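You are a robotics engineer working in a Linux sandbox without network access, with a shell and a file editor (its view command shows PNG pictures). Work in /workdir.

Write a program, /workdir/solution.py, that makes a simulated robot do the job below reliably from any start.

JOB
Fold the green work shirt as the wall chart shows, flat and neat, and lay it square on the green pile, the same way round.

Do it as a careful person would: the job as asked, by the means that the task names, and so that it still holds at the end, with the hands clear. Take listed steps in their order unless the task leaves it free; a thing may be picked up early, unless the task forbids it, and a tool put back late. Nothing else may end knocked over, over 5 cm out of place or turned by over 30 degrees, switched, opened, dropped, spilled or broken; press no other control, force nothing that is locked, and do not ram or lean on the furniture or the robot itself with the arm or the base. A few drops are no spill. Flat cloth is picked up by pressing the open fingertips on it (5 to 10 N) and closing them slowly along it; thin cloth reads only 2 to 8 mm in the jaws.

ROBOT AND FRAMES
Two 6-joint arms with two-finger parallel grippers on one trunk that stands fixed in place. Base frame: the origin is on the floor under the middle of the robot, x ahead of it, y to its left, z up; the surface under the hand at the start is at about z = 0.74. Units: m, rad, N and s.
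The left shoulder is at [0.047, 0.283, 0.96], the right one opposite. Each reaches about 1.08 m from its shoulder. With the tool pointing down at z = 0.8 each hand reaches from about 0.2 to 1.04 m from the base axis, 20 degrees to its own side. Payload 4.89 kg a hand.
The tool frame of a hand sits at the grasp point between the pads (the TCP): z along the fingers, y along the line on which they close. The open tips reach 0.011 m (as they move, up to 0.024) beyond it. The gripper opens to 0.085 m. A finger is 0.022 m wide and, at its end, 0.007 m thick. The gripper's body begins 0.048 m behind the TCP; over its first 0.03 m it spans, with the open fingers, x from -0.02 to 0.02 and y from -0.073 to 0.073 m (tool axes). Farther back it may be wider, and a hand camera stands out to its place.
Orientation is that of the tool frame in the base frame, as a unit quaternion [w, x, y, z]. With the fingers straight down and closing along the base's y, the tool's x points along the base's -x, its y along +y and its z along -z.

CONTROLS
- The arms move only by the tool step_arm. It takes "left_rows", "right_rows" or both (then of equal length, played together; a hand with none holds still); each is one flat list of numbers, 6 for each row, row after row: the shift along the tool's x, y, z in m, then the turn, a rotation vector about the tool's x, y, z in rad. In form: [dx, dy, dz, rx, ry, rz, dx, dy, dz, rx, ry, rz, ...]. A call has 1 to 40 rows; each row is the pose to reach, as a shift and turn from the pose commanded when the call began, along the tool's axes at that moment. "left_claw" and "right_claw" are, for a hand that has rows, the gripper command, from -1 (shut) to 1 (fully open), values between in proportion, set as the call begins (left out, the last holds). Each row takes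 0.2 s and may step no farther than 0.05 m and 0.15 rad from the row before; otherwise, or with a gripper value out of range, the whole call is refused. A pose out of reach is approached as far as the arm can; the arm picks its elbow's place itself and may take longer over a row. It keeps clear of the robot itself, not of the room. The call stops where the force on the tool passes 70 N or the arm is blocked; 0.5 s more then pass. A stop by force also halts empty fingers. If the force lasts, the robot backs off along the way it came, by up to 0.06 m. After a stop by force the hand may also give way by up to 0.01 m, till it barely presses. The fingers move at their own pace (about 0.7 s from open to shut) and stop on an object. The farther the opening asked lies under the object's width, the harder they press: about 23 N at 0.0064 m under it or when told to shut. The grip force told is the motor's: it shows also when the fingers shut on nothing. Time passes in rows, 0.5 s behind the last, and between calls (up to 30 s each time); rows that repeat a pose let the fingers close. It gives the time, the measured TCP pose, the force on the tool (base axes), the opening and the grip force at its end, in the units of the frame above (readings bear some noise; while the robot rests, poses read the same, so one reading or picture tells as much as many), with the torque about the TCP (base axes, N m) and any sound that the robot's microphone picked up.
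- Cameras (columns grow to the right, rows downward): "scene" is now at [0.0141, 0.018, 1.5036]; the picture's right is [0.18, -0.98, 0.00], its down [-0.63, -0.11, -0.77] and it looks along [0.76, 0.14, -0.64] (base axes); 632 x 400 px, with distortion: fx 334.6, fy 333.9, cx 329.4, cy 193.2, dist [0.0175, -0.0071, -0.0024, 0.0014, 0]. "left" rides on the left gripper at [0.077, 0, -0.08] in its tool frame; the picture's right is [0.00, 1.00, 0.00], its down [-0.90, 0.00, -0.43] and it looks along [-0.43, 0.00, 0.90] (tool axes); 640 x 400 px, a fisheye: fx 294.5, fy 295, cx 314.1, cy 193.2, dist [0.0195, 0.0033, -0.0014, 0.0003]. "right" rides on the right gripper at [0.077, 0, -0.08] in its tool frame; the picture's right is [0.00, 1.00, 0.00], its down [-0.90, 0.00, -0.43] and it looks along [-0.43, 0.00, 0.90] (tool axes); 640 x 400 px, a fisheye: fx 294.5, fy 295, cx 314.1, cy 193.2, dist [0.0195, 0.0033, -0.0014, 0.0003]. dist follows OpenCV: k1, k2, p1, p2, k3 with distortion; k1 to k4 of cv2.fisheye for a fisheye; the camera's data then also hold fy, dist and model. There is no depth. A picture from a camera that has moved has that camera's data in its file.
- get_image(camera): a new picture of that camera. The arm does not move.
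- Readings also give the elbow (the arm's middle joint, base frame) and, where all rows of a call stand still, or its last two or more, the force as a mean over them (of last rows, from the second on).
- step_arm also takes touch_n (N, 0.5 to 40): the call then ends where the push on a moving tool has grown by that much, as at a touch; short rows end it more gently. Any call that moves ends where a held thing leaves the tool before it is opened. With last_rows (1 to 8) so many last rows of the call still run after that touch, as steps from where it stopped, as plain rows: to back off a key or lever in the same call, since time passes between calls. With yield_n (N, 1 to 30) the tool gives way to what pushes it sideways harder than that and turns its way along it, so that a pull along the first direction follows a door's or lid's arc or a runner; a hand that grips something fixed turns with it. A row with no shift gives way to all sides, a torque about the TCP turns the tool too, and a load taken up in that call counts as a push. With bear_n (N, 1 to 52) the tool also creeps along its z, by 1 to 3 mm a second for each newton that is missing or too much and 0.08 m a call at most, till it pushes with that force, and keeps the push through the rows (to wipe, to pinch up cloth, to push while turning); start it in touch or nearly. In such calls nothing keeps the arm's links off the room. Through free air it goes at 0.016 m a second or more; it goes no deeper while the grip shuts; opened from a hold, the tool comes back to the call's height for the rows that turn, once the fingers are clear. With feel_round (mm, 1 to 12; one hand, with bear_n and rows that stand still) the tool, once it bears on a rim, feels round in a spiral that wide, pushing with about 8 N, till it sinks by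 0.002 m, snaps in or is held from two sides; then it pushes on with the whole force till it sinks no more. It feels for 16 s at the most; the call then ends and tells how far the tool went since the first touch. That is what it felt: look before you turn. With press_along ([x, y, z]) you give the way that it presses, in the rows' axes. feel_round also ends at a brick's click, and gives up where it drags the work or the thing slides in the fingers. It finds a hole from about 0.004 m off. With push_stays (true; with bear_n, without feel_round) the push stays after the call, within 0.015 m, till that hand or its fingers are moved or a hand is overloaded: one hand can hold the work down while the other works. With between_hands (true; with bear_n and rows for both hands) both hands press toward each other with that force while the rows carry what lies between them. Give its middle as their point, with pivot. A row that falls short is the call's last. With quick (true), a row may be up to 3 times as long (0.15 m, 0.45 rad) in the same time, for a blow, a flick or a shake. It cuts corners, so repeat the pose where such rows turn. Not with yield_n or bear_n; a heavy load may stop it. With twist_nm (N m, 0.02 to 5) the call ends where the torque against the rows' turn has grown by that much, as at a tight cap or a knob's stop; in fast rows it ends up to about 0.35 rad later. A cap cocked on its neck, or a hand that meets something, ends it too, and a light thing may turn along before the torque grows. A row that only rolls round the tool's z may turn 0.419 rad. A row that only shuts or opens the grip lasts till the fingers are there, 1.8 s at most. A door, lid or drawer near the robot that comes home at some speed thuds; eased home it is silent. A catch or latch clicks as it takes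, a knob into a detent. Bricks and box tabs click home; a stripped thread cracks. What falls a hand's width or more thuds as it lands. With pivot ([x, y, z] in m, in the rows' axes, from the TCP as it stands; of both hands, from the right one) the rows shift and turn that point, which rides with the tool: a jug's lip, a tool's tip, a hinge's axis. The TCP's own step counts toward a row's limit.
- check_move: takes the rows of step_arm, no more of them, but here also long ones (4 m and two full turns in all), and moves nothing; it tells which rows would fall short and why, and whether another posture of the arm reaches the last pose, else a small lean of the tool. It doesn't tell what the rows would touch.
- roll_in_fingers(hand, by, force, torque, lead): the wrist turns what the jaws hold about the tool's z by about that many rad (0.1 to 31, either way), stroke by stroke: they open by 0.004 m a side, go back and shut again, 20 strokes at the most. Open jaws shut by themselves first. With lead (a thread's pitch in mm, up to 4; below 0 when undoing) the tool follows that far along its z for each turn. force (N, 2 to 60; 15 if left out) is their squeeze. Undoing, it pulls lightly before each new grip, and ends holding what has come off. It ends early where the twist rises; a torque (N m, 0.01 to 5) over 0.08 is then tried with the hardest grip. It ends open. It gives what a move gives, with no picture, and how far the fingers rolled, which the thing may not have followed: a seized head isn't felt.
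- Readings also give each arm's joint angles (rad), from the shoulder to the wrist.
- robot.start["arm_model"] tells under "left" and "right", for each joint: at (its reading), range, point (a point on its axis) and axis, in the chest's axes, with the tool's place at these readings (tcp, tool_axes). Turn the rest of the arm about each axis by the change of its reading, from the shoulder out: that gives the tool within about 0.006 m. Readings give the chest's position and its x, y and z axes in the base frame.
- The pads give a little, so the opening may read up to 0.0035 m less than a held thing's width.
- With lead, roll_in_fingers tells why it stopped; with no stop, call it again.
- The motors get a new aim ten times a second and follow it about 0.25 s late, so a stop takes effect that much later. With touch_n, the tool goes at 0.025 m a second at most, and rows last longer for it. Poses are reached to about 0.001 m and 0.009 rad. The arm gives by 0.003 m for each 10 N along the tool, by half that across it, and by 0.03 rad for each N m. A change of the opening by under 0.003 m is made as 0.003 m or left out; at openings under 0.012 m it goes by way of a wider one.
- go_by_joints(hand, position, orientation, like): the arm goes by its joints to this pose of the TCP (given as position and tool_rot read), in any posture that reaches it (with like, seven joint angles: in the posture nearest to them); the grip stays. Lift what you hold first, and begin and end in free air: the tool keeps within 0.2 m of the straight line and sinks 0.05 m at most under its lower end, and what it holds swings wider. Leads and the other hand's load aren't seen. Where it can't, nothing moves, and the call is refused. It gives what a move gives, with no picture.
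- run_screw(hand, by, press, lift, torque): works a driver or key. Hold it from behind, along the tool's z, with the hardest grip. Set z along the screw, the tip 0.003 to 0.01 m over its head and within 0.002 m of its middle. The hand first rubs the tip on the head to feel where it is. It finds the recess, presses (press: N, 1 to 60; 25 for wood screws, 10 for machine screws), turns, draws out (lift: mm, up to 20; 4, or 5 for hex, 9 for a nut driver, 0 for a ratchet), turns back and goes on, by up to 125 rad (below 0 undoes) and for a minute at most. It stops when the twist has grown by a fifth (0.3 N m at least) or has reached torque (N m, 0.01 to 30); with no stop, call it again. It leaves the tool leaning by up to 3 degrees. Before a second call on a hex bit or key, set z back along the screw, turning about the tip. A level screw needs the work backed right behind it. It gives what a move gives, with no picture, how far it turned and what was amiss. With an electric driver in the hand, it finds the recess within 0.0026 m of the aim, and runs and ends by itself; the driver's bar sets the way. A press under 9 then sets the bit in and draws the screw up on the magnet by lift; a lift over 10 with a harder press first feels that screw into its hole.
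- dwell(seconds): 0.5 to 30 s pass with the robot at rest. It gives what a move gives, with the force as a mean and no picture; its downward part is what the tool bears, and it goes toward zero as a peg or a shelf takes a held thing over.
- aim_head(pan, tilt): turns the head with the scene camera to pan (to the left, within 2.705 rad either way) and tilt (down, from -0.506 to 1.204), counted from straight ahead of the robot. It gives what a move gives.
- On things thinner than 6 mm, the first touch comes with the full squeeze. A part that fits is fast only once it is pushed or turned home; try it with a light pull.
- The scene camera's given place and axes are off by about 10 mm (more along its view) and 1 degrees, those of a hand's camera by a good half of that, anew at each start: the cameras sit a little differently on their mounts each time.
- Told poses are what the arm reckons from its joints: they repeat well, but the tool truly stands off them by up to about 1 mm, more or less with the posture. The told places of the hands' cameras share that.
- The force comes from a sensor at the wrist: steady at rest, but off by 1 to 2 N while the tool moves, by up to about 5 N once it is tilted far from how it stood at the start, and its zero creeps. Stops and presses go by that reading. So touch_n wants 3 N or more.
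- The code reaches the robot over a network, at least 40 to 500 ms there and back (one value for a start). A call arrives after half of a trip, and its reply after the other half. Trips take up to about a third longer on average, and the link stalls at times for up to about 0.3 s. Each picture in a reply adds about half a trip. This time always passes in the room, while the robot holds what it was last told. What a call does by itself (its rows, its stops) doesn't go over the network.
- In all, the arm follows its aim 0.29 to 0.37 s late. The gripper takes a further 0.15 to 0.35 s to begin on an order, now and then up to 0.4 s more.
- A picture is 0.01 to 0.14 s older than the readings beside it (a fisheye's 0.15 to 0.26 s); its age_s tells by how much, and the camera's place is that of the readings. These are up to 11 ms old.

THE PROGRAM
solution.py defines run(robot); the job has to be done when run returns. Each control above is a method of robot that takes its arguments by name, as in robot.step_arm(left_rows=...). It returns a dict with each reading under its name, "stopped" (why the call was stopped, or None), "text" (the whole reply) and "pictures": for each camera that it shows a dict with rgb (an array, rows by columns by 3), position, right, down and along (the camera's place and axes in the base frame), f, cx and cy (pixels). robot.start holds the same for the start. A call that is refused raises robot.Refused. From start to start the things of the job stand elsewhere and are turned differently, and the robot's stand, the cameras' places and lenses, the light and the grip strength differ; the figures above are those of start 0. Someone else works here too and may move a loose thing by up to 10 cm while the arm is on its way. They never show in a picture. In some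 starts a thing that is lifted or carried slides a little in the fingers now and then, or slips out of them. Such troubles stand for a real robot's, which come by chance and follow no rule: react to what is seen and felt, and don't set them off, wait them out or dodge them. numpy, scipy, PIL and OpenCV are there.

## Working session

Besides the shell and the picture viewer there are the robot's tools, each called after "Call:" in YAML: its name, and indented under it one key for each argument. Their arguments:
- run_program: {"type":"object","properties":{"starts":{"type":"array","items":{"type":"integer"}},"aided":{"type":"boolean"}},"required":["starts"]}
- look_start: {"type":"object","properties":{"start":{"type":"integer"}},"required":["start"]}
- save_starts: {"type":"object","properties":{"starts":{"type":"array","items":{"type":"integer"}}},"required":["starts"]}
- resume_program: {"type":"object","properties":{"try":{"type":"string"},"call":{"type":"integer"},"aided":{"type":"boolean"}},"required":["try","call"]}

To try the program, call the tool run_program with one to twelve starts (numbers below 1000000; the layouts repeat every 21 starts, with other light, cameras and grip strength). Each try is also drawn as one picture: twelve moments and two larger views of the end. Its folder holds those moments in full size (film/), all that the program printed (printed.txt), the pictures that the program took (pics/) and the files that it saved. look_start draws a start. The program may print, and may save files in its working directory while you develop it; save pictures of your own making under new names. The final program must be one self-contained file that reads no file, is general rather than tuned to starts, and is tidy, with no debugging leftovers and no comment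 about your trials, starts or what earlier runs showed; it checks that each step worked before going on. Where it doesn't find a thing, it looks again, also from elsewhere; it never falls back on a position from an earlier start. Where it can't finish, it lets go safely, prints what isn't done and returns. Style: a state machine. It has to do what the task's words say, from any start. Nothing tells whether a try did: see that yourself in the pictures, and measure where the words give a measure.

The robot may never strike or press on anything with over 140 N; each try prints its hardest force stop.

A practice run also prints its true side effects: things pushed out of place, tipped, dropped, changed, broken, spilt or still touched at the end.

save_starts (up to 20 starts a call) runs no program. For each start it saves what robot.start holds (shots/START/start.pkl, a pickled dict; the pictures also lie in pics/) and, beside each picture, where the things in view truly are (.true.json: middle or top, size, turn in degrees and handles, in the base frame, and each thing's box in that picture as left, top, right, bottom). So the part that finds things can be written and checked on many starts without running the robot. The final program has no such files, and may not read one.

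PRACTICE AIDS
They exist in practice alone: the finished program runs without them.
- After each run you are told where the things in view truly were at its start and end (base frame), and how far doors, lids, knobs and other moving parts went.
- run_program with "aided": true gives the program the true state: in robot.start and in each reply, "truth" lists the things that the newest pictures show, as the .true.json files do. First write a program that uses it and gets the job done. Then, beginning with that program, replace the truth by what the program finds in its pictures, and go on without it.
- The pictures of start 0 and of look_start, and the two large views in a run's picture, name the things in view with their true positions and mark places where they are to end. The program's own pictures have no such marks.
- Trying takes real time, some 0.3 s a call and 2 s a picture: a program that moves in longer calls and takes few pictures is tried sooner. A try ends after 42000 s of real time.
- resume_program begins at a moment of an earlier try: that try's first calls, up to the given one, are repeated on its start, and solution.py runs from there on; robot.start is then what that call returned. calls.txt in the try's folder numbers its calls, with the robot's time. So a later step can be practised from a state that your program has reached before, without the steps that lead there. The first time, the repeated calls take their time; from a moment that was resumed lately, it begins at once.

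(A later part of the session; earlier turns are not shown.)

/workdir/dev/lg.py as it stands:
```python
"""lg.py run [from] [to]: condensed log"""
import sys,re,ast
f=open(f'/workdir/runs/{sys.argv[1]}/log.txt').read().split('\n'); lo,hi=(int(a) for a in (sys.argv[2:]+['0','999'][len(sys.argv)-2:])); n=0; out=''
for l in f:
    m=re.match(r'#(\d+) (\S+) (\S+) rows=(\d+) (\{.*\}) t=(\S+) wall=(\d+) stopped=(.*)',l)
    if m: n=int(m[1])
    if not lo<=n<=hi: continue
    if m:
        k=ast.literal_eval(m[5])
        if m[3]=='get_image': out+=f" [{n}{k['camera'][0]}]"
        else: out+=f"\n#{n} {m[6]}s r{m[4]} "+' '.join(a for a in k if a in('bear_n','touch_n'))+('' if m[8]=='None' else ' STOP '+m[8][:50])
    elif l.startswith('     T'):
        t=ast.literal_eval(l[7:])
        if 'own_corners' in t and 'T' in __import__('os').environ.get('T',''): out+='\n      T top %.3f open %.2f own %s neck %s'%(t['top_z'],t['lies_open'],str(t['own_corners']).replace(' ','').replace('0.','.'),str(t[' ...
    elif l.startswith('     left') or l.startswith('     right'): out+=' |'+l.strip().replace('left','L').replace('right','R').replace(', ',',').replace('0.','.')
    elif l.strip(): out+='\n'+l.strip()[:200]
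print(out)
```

```bash
cd /workdir && for r in runs/006_* ; do n=$(basename $r); echo "== $n"; python dev/lg.py $n | grep -B1 bear_n | grep -v '^--' | head -8 | cut -c1-170; done
```

```text
== 006_start0
#11 17.2s r8  |L [.5723,.0347,.7761] F [-.1,.0,-.2] w .0452 |R [.8278,.0561,.7805] F [.1,-.2,.9] w .0452
#12 23.3s r1 bear_n |L [.5727,.0342,.7701] F [-.4,.4,6.7] w .002 |R [.8287,.0564,.7748] F [-.6,-.2,6.2] w .0072
#18 45.0s r6  |R [.518,.0213,.7727] F [-.8,-.2,-.4] w .0452
#19 47.6s r1 bear_n |R [.5178,.0212,.7712] F [-.2,-.1,-.4] w .0
#22 55.0s r6  |R [.515,.0227,.7735] F [-.1,.2,.0] w .0444
#23 56.9s r1 bear_n |R [.5151,.0227,.7718] F [-.2,.3,.0] w .0
#26 64.2s r6  |R [.5151,.024,.7728] F [.2,.1,.1] w .0452
#27 66.2s r1 bear_n |R [.5152,.0239,.7713] F [-.2,.2,.4] w .0
== 006_start1
#11 13.5s r8  |L [.5816,-.2903,.7762] F [-.1,.0,.4] w .0451 |R [.8329,-.3299,.7803] F [.0,.8,1.8] w .0451
#12 19.3s r1 bear_n |L [.5822,-.2907,.7698] F [-.7,1.0,6.4] w .0019 |R [.8328,-.3297,.7749] F [.1,.2,6.4] w .007
#18 37.9s r6  |R [.5725,-.2318,.7728] F [-.4,-.3,.6] w .0448
#19 39.7s r1 bear_n |R [.5726,-.2316,.7719] F [-.2,-.1,.0] w .0
#22 45.8s r6  |R [.5732,-.2316,.7733] F [-.4,.2,.2] w .0451
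#23 47.6s r1 bear_n |R [.5735,-.2314,.7711] F [-.2,-.2,.2] w .0
#26 53.7s r6  |R [.5727,-.232,.7741] F [.2,-.2,.5] w .0448
#27 55.7s r1 bear_n |R [.5729,-.2318,.7723] F [-.1,.1,.2] w .0
== 006_start12
#11 15.8s r6  |L [.5074,-.1915,.7755] F [.6,-.1,.3] w .0452 |R [.7463,-.2775,.7808] F [.3,.0,1.1] w .0452
#12 19.6s r1 bear_n |L [.5083,-.1918,.77] F [.9,.1,5.6] w .002 |R [.7468,-.2783,.7759] F [.8,-.6,6.8] w .008
#18 38.4s r6  |R [.4771,-.1582,.773] F [-.2,.2,.4] w .0452
#19 41.4s r1 bear_n |R [.4773,-.158,.7658] F [-1.5,-.2,8.3] w .0
#22 49.0s r6  |R [.4803,-.1552,.7735] F [-.1,.1,.7] w .0448
#23 51.4s r1 bear_n |R [.4804,-.1555,.7732] F [-.2,.3,.4] w .0
#26 58.2s r6  |R [.4803,-.1545,.7735] F [-.1,.0,.5] w .0448
#27 60.5s r1 bear_n |R [.4802,-.1543,.7722] F [-.2,.2,.6] w .0
== 006_start13
#11 12.5s r8  |L [.5462,.0132,.777] F [1.1,.5,.7] w .0452 |R [.8012,.0717,.7806] F [.2,.3,1.0] w .0452
#12 15.7s r1 bear_n |L [.5465,.013,.7693] F [-.2,.6,5.0] w .0015 |R [.8017,.0721,.7737] F [-.1,-.2,6.4] w .006
#21 40.3s r8  |R [.3415,-.0617,.7807] F [.1,.1,1.1] w .0452
#22 44.1s r1 bear_n |R [.342,-.0613,.7711] F [-.9,-.1,5.8] w .0045
#27 55.6s r6  |L [.6233,-.0397,.7752] F [.2,.1,.6] w .0452
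#28 58.2s r1 bear_n |L [.6233,-.0399,.7667] F [1.2,1.1,5.6] w .0
#36 79.9s r8  |R [.3783,.0159,.7797] F [-.2,.4,.7] w .0452
#37 84.7s r1 bear_n |R [.3786,.0164,.7637] F [-.4,-.9,6.2] w .0
== 006_start17
#11 11.8s r8  |L [.4386,.0511,.7761] F [.0,.3,.4] w .0452 |R [.6925,.0436,.7803] F [-.3,-.1,1.3] w .0452
#12 14.9s r1 bear_n |L [.4384,.0509,.7709] F [-.3,1.1,5.5] w .0024 |R [.6928,.0433,.7762] F [-.2,-1.5,6.7] w .0088
#18 33.0s r6  |R [.5106,-.0047,.7736] F [-.4,-.2,.7] w .0452
#19 38.8s r1 bear_n |R [.5112,-.0039,.7681] F [.1,.8,6.3] w .004
#30 58.5s r6  |R [.8445,.0329,.7733] F [.5,-.1,.3] w .0448
#31 64.3s r1 bear_n |R [.846,.0331,.7673] F [-1.6,-.6,7.5] w .0048
#42 91.4s r8  |L [.3566,-.0346,.7751] F [.2,.1,.4] w .0448
#43 94.6s r1 bear_n |L [.3573,-.0347,.7668] F [.9,.3,7.5] w .0024
== 006_start18
#11 17.1s r6  |L [.5958,.0889,.7756] F [.1,.3,.2] w .0451 |R [.8307,-.0092,.78] F [1.2,.0,1.8] w .0451
#12 20.7s r1 bear_n |L [.5961,.0888,.7686] F [-1.0,.8,6.0] w .0015 |R [.8308,-.0095,.7761] F [1.7,-.3,6.3] w .0084
#21 47.6s r8  |R [.4164,.005,.7794] F [-.1,.6,.1] w .0455
#22 50.9s r1 bear_n |R [.4168,.0051,.7637] F [-.5,-.2,6.2] w .0
#27 63.2s r8  |R [.4133,.0425,.7797] F [-.4,.9,1.1] w .0449
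#28 66.8s r1 bear_n |R [.4135,.0425,.7675] F [.1,.8,5.1] w .0015
#34 81.0s r8  |L [.7039,.0442,.7754] F [-.4,.1,-.4] w .0449
#35 87.1s r1 bear_n |L [.7044,.0441,.7662] F [.7,1.0,6.4] w .0044
== 006_start19
#11 13.6s r6  |L [.5934,-.0556,.7764] F [-.9,-.5,.5] w .0451 |R [.8385,-.123,.7806] F [.4,.6,1.0] w .0451
#12 17.1s r1 bear_n |L [.5939,-.0559,.7669] F [-1.8,.2,7.1] w .0 |R [.8388,-.1237,.7758] F [1.3,.1,6.5] w .0068
#17 28.6s r8  |R [.8445,-.1214,.78] F [.5,.9,-.2] w .0449
#18 32.3s r1 bear_n |R [.8447,-.1213,.7725] F [1.4,.7,6.2] w .0064
#23 45.1s r6  |L [.5926,.0207,.7746] F [-.8,-.2,.7] w .0451
#24 47.9s r1 bear_n |L [.5931,.0207,.7699] F [-.2,-.8,4.5] w .0029
#30 66.4s r6  |R [.563,.026,.7728] F [.7,.2,.2] w .0451
#31 68.1s r1 bear_n |R [.563,.0259,.7698] F [.0,.6,.2] w .0
== 006_start20
#11 12.1s r6  |L [.4873,.0806,.7766] F [-.7,-.4,.5] w .0452 |R [.6973,-.0484,.7806] F [.2,.1,1.9] w .0452
#12 15.3s r1 bear_n |L [.4876,.0802,.7704] F [-.8,.1,6.1] w .0024 |R [.6979,-.0486,.7774] F [.4,-1.0,6.6] w .0068
#18 33.6s r6  |R [.4798,.0242,.7739] F [-.2,-.1,.5] w .0452
#19 35.4s r1 bear_n |R [.48,.0246,.7705] F [-.4,-.2,.3] w .0
#22 41.7s r6  |R [.4762,.0201,.7732] F [-.3,-.3,.3] w .0452
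#23 43.2s r1 bear_n |R [.4761,.0201,.7729] F [-.6,-.2,.1] w .0
#26 49.4s r6  |R [.476,.0183,.7729] F [-.7,-.3,.4] w .0448
#27 51.1s r1 bear_n |R [.4759,.0184,.771] F [-.1,-.5,.4] w .0
== 006_start3
#11 14.1s r6  |L [.5743,.0082,.7772] F [.2,.1,.9] w .0452 |R [.8186,-.0608,.7802] F [.3,.0,1.4] w .0452
#12 17.4s r1 bear_n |L [.574,.0082,.7712] F [-.2,.3,5.6] w .002 |R [.8184,-.0605,.7759] F [1.8,.5,6.5] w .0064
#18 36.9s r6  |R [.4637,-.0057,.7735] F [.4,.0,1.2] w .0452
#19 38.7s r1 bear_n |R [.4637,-.0058,.7732] F [.0,.1,.9] w .0
#22 45.3s r6  |R [.4646,-.0052,.773] F [.6,.1,1.1] w .0452
#23 47.3s r1 bear_n |R [.4645,-.0052,.7709] F [-.2,.7,.4] w .0
#26 54.2s r6  |R [.4641,-.0054,.7735] F [.6,.3,.9] w .0445
#27 56.6s r1 bear_n |R [.4641,-.0056,.7723] F [.5,.5,1.0] w .0
== 006_start4
#11 14.0s r8  |L [.4829,.1177,.776] F [-.1,.5,.3] w .0451 |R [.7326,.0706,.781] F [.5,.1,1.1] w .0451
#12 19.9s r1 bear_n |L [.484,.1179,.7685] F [-1.1,.8,7.0] w .0028 |R [.7326,.0714,.7759] F [1.7,-.3,6.4] w .008
#18 38.6s r6  |R [.5267,.006,.7732] F [.0,.0,.7] w .0451
#19 41.6s r1 bear_n |R [.5276,.0065,.7685] F [.4,-.6,4.8] w .0021
#30 62.7s r6  |R [.8439,.0551,.7729] F [.3,-.2,.2] w .0448
#31 65.0s r1 bear_n |R [.8441,.055,.7693] F [.1,-.3,.3] w .0
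#34 71.3s r6  |R [.844,.055,.7727] F [.5,-.2,.2] w .0448
#35 73.0s r1 bear_n |R [.844,.055,.7723] F [.5,-.3,.1] w .0
== 006_start5
#11 12.4s r8  |L [.4374,.0643,.7764] F [-.1,-.2,.2] w .0451 |R [.6953,.0495,.7803] F [-.5,.3,1.0] w .0451
#12 18.2s r1 bear_n |L [.4375,.0634,.7684] F [-1.2,.0,7.0] w .0016 |R [.6954,.0505,.7753] F [-.6,.2,6.5] w .0065
#21 40.5s r8  |R [.327,-.047,.7798] F [-.9,.4,.3] w .0449
#22 43.1s r1 bear_n |R [.3274,-.0461,.7727] F [-.4,.6,6.3] w .0053
#27 55.5s r10  |L [.6633,-.3925,.7795] F [-3.1,-4.0,9.0] w .0512
#28 57.5s r1 bear_n STOP stopped in row 1 (left hand): the held thing left  |L [.6656,-.3914,.777] F [.5,.4,2.5] w .0336
#36 83.9s r11  |R [.3212,.0221,.7798] F [-.5,-.3,1.1] w .0444
#37 89.7s r1 bear_n |R [.3219,.0222,.7689] F [-.8,.7,6.9] w .0032
== 006_start8
#11 15.5s r6  |L [.3632,.1154,.7768] F [-.2,-.1,1.2] w .0452 |R [.5717,-.021,.7813] F [.5,-.3,1.9] w .0452
#12 18.9s r1 bear_n |L [.3637,.1155,.7701] F [-.2,.5,5.4] w .002 |R [.572,-.0208,.7771] F [1.6,-1.3,6.4] w .0064
#18 38.7s r6  |R [.4801,.024,.7728] F [-.4,.0,.0] w .0452
#19 41.7s r1 bear_n |R [.4804,.024,.766] F [-1.5,-1.2,8.2] w .0
#22 49.8s r6  |R [.4879,.0414,.7735] F [.7,-.4,.7] w .0452
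#23 51.6s r1 bear_n |R [.488,.0413,.7724] F [.7,-.1,.2] w .0
#26 58.7s r6  |R [.4883,.0394,.7727] F [.1,-.5,.3] w .0449
#27 61.1s r1 bear_n |R [.4884,.0394,.7719] F [.6,.1,.6] w .0
```

```bash
cd /workdir && sed -n 95,128p sim/world.py; cat sim/var.py sim/four.sh sim/ends.py sim/dbg.py
```

```text
                if s.goal[h]<.01 and w>.012 and not s.grip[h] and s.gt[h]>=0: s.close(h); s.gt[h]=-1; g=s.minw[h]
                s.wid[h]=w+np.clip(g-w,-.0016,.0024); busy|=w!=s.wid[h] and bool(s.grip[h])
                if s.grip[h] and s.goal[h]>.012 and s.wid[h]>s.minw[h]+.006: s.drop(h)
            G=s.grip[h]
            if G and s.slips and s.t>s.slips[0] and s.pose[h][0][2]>.85: s.slips.pop(0); s.drop(h); s.lost=True; s.say('SLIP'); G=None
            if G and 'fixed' in G: p,R=s.pose[h]; c.v[G['k'],:3]=np.clip((p+G['fixed']@R.T-c.x[G['k'],:3])/.02,-1.5,1.5)
            elif G:
                u=np.clip((s.wid[h]-s.minw[h])/(2*G['a']-.006-s.minw[h]),0,1); cs=.13+.87*u; sn=np.sqrt(1-cs*cs); l=G['l']; y=np.clip(l[:,1]/G['a'],-1,1)
                q=np.c_[l[:,0],l[:,1]*cs+np.clip(y*3,-1,1)*l[:,2]*sn*.7,(1-abs(y))*G['a']*sn+l[:,2]*(cs+.3*sn)]@G['Q'].T+G['o']; q=q+(G['x0']-q)*max(0,4*u-3)
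                p,R=s.pose[h]; c.v[G['k'],:3]=(p+q@R.T-c.x[G['k'],:3])/.02
        if all(s.grip.values()) and not s.cheating:
            a,b=[s.grip[h]['k'] for h in HANDS]; D=np.linalg.norm(c.uv[a][:,None]-c.uv[b],axis=2); ua,ub=c.uv[a].mean(0),c.uv[b].mean(0)
            for pit in(vec(.2375,.4),vec(-.2375,.4)):
                if (ua[1]-.4)*(ub[1]-.4)<0 and (ua[0]+(ub[0]-ua[0])*(.4-ua[1])/(ub[1]-ua[1]))/pit[0]>1: D=D+norm(ua-pit)+norm(ub-pit)-norm(ua-ub)
            ex=(np.linalg.norm(c.x[a][:,None,:3]-c.x[b][:,:3],axis=2)-D).max(); s.taut=ex
            if ex>.025: s.say('overstretch %d'%(ex*100))
            if ex>.05: s.drop(RIGHT); s.lost=True
        if busy: s.quiet=0
        if s.quiet<25:
            c.imp[:]=0; c.near=.13 if all(s.grip.values()) and min(s.pose[h][0][2] for h in HANDS)>1.4 else c.h*1.05; c.frame(); v=np.linalg.norm(c.v,axis=1); s.quiet=s.quiet+1 if v.mean()<.012 and np.percentile(v,98)<.05 else 0
            s.rub+=np.hypot(*c.imp[15::3,:2].T)*.02
    def pull(s):
        return float(np.clip(1.2+330*(s.taut+.004),0,60)) if all(s.grip.values()) else 0.
    def drop(s,h): s.c.w[s.grip[h]['k']]=1; s.grip[h]=None; s.minw[h]=0; s.quiet=0
    def idle(s,T):
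        for _ in range(round(T/.02)): s.tick()
    def shape(s,h,pose=None):
        p,R=pose or s.pose[h]; return [x[0] for x in arm_shape(h,p+FINGERTIP*R[:,2],R[None])]
    def check(s):
        B={}
        for h in HANDS:
            b,d,sw,roll=s.shape(h,s.cmd[h]); B[h]=b; r=BALL_RADII-.004
            if d>.815: s.say(f'{h} REACH')
            if abs(sw)>.97: s.say(f'{h} wrist singular')
from go import *
V={3:('twist','edge',.9),4:('lean','lean',.9),8:('edge','corner',.3),13:('twist','lean',.3),17:('lean','corner',.9),18:('edge','edge',.9),20:('twist','corner',.3),0:('lean','edge',.3),19:('edge','lean',.9),12:('twist','corner',.9),1:('lean','edge',.3),5:('edge','lean',.3)}
subprocess.run('/workdir/build.sh')
for n in eval('['+sys.argv[1]+']'):
    print('---',n,V[n]); trial(n,verbose=0,over=dict(SIDE_WAY=V[n][0],TURN_WAY=V[n][1],HEM_LEAN=V[n][2],MOST_PULLS=3))
#!/bin/bash
# four.sh "a,b" "c,d" args...
a=$1; b=$2; shift; shift
(python go.py $a "$@" > /tmp/o1 2>&1 & python go.py $b "$@" > /tmp/o2 2>&1; wait); cat /tmp/o1 /tmp/o2 | grep -v '^ *[0-9.]* [a-z_]* $\|^room\|0.52[0-9] {\|^Not done' | cut -c1-220
import sys,pickle; from world import sheet
idx=eval('['+sys.argv[2]+']'); ims=[]
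for n in sys.argv[1].split(','):
    f=pickle.load(open(f'/tmp/sim{n}/film.pkl','rb'))
    import cv2
    for i in idx:
        im=f[min(i,len(f)-1)].copy(); cv2.putText(im,n,(4,350),0,.6,(255,255,255),2); ims.append(im)
sheet(ims,'/workdir/pics/a.png',int(sys.argv[3]) if len(sys.argv)>3 else 4)
"""Run /workdir/solution.py as it is in my simulator (with the cheats of go.py)."""
from go import *
import go
src=open('/workdir/solution.py').read(); os.chdir('/tmp')
n=int(sys.argv[1]); s=Sim(n,out='/tmp'); G={}; exec(compile(src,'/workdir/solution.py','exec'),G)
G['run'](s); print(s.score(),s.warn)
```

```bash
cd /workdir && ls runs/005_start4 runs/006_start4; for r in runs/005_start{0,4,10,14,16} ; do echo "== $r"; grep -E -A2 "bear_n" $r/log.txt | grep -v "^ *T \|^--" | cut -c1-170 | head -16; done
```

```text
runs/005_start4:
calls.txt
film
film.png
log.txt
pics
printed.txt
solution.py

runs/006_start4:
calls.txt
film
film.png
log.txt
pics
printed.txt
solution.py
== runs/005_start0
== runs/005_start4
== runs/005_start10
== runs/005_start14
== runs/005_start16
```

```bash
cd /workdir && head -50 runs/005_start4/log.txt | cut -c1-220; grep -n -A22 "def pinch" runs/005_start4/solution.py; cat runs/005_start4/calls.txt | head -30 | cut -c1-200
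```

```text
start 1798422306.125684 t=0.0 wall=0 None 
   left [0.5807, 0.3368, 1.0146] F[0.0, 0.0, 0.0] w0.0851 ff0.1 
   right [0.5359, -0.1643, 1.0432] F[0.0, 0.0, 0.0] w0.0851 ff0.0
    {'name': 'green work shirt', 'centre': [0.615, 0.085, 0.781], 'corners': [[0.473, 0.121, 0.752], [0.606, -0.028, 0.769], [0.756, 0.089, 0.742], [0.628, 0.204, 0.751]], 'top_z': 0.881, 'own_corners': [[0.477, 0.123, 0
at t=6.9 wall=52 None 
   left [0.7403, 0.0825, 0.7684] F[-0.3, 1.3, 6.6] w0.0458 ff1.9 
   right [0.5101, -0.1862, 1.0998] F[0.3, 0.1, -0.4] w0.0851 ff0.0
    {'name': 'green work shirt', 'centre': [0.618, 0.084, 0.779], 'corners': [[0.473, 0.121, 0.752], [0.599, -0.029, 0.77], [0.756, 0.088, 0.741], [0.628, 0.204, 0.751]], 'top_z': 0.88, 'own_corners': [[0.477, 0.123, 0.7
shut t=13.5 wall=469 None 
   left [0.7408, 0.0823, 0.7713] F[1.2, 0.6, 7.9] w0.008 ff12.9 
   right [0.51, -0.1861, 1.0998] F[0.4, 0.2, -0.4] w0.0851 ff0.1
    {'name': 'green work shirt', 'centre': [0.618, 0.084, 0.779], 'corners': [[0.473, 0.121, 0.752], [0.607, -0.03, 0.768], [0.755, 0.079, 0.744], [0.628, 0.205, 0.751]], 'top_z': 0.88, 'own_corners': [[0.477, 0.123, 0.7
lifted t=17.6 wall=666 None 
   left [0.5387, -0.0178, 1.4451] F[1.2, -0.6, -2.6] w0.0073 ff9.5 
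   right [0.5102, -0.1861, 1.0997] F[0.5, 0.3, -0.2] w0.0851 ff0.1
    {'name': 'green work shirt', 'centre': [0.514, -0.039, 1.178], 'corners': [[0.408, -0.038, 1.139], [0.495, -0.141, 0.918], [0.632, -0.085, 1.177], [0.577, 0.032, 1.276]], 'top_z': 1.444, 'own_corners': [[0.483, -0.00
tail t=20.5 wall=803 None 
   left [0.5395, 0.2839, 1.1198] F[0.2, -0.5, -1.9] w0.0073 ff9.8 
   right [0.5102, -0.186, 1.0998] F[0.1, 0.3, -0.3] w0.0851 ff0.1
    {'name': 'green work shirt', 'centre': [0.523, 0.222, 0.876], 'corners': [[0.431, 0.298, 0.806], [0.512, -0.025, 0.754], [0.571, -0.014, 0.75], [0.586, 0.34, 0.963]], 'top_z': 1.118, 'own_corners': [[0.486, 0.043, 0.
at t=23.4 wall=899 None 
   left [0.5398, 0.2838, 1.1196] F[0.9, -1.0, -1.6] w0.0073 ff9.4 
   right [0.5291, 0.006, 0.7664] F[-0.2, -0.5, 3.3] w0.0455 ff0.7
    {'name': 'green work shirt', 'centre': [0.522, 0.223, 0.875], 'corners': [[0.437, 0.311, 0.806], [0.452, 0.027, 0.753], [0.572, -0.015, 0.746], [0.588, 0.339, 0.974]], 'top_z': 1.119, 'own_corners': [[0.485, 0.043, 0
shut t=26.1 wall=1054 None 
   left [0.5397, 0.2838, 1.1197] F[0.8, -1.2, -1.9] w0.0073 ff9.7 
   right [0.5295, 0.0064, 0.7683] F[-1.2, -0.4, 7.4] w0.0073 ff19.2
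    {'name': 'green work shirt', 'centre': [0.522, 0.223, 0.876], 'corners': [[0.453, 0.026, 0.753], [0.525, -0.027, 0.743], [0.611, 0.308, 0.819], [0.479, 0.342, 0.796]], 'top_z': 1.119, 'own_corners': [[0.486, 0.043, 0
spread t=29.0 wall=1195 None 
   left [0.4389, 0.3772, 1.3011] F[0.5, -5.0, -1.4] w0.0073 ff9.6 
   right [0.4407, -0.1495, 1.2974] F[-0.1, 5.7, -0.4] w0.0073 ff18.9
    {'name': 'green work shirt', 'centre': [0.429, 0.203, 1.162], 'corners': [[0.366, 0.423, 1.006], [0.414, -0.174, 1.275], [0.454, -0.173, 1.265], [0.481, 0.447, 1.145]], 'top_z': 1.305, 'own_corners': [[0.441, -0.084,
spread t=29.0 wall=1206 None 
   left [0.4389, 0.3772, 1.3011] F[0.5, -5.0, -1.4] w0.0073 ff9.6 
   right [0.4407, -0.1495, 1.2974] F[-0.1, 5.7, -0.4] w0.0073 ff18.9
    {'name': 'green work shirt', 'centre': [0.429, 0.203, 1.161], 'corners': [[0.366, 0.422, 0.98], [0.414, -0.173, 1.275], [0.454, -0.173, 1.265], [0.478, 0.451, 1.136]], 'top_z': 1.305, 'own_corners': [[0.441, -0.083, 
lay t=33.4 wall=1427 None 
   left [0.8101, 0.3816, 0.8004] F[0.5, -6.5, -0.6] w0.0073 ff10.8 
   right [0.8115, -0.1555, 0.8015] F[0.1, 7.3, -0.7] w0.0073 ff19.1
    {'name': 'green work shirt', 'centre': [0.702, 0.197, 0.755], 'corners': [[0.46, 0.4, 0.745], [0.548, -0.107, 0.743], [0.825, -0.179, 0.769], [0.775, 0.434, 0.748]], 'top_z': 0.81, 'own_corners': [[0.548, -0.107, 0.7
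look t=37.7 wall=1637 None 
   left [0.5081, 0.216, 1.1967] F[0.1, 0.4, -0.3] w0.0847 ff0.0 
   right [0.8121, -0.1579, 0.8018] F[-0.2, 0.4, -0.3] w0.0066 ff18.7
    {'name': 'green work shirt', 'centre': [0.705, 0.182, 0.751], 'corners': [[0.463, 0.397, 0.744], [0.544, -0.119, 0.753], [0.826, -0.183, 0.771], [0.801, 0.424, 0.743]], 'top_z': 0.81, 'own_corners': [[0.545, -0.116, 
at t=40.7 wall=1754 None 
   left [0.5608, -0.1005, 0.7654] F[-0.3, 0.5, 1.0] w0.0448 ff0.2 
   right [0.8124, -0.1578, 0.8018] F[-0.3, 0.3, -0.6] w0.0066 ff18.5
    {'name': 'green work shirt', 'centre': [0.705, 0.182, 0.751], 'corners': [[0.463, 0.397, 0.744], [0.539, -0.112, 0.75], [0.826, -0.182, 0.771], [0.801, 0.424, 0.743]], 'top_z': 0.81, 'own_corners': [[0.547, -0.111, 0
shut t=42.6 wall=1836 None 
   left [0.561, -0.0999, 0.7669] F[0.3, -0.4, 4.2] w0.0073 ff2.7 
121:def pinch(b, tg, g):
122-    op = 0.03 if g == 3 else 0.045
123-    R = {h: easy(h, [xy[0], xy[1], 0.77], yaw, lim=0.805) for h, (xy, yaw) in tg.items()}
124-    z = 0.7665 if g == 0 else 0.7645 + (0.001 if g == 3 else 0)
125-    b.path({h: [(V(*xy, 0.86), R[h]), (V(*xy, 0.79), R[h]), (V(*xy, 0.772), R[h]), (V(*xy, z), R[h])] for h, (xy, _) in tg.items()}, {h: op / 0.0425 - 1 for h in tg}, step=0.09, turn=0.3, quick=True); b.log('at')
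126-    if g == 0:
127-        b.last = b.r.step_arm(**{h + '_rows': [0.] * 6 for h in tg}, **{h + '_claw': -1 for h in tg}, bear_n=7)
128-    else:
129-        a = {}
130-        for h in tg:
131-            dz = np.clip((b.last[h + '_wrist_force'][2] - 7) * 0.0003, -0.002, 0.006)
132-            a[h + '_rows'] = [float(x) for k in range(5) for x in list(R[h].T @ V(0, 0, dz + 0.0005 * k)) + [0, 0, 0]]
133-            a[h + '_claw'] = -0.97 if g == 2 else -1
134-        b.last = b.r.step_arm(**a)
135-    b.log('shut')
136-def inward(P, p):
137-    near = P[np.linalg.norm(P - p, axis=1) < 0.06]
138-    return unit(near.mean(0) - p) if len(near) > 5 else V(1, 0)
139-def ok(b, hs):
140-    return not b.last['stopped'] and all(b.last[h + '_gripper_width'] > 0.0005 for h in hs)
141-def run(robot):
142-    b = Bot(robot); b.log('start %f' % time.time())
143-    T = {t['name']: t for t in robot.start['truth']}
1 1.3 s aim_head
2 4.7 s step_arm
3 4.9 s get_image
4 6.9 s step_arm
5 13.5 s step_arm
6 17.6 s step_arm
7 20.5 s step_arm
8 20.8 s get_image
9 23.4 s step_arm
10 26.1 s step_arm
11 29.0 s step_arm
12 29.2 s get_image
13 33.4 s step_arm
14 35.7 s step_arm
15 37.7 s step_arm
16 38.0 s get_image
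17 40.7 s step_arm
18 42.6 s step_arm
19 46.2 s step_arm
```

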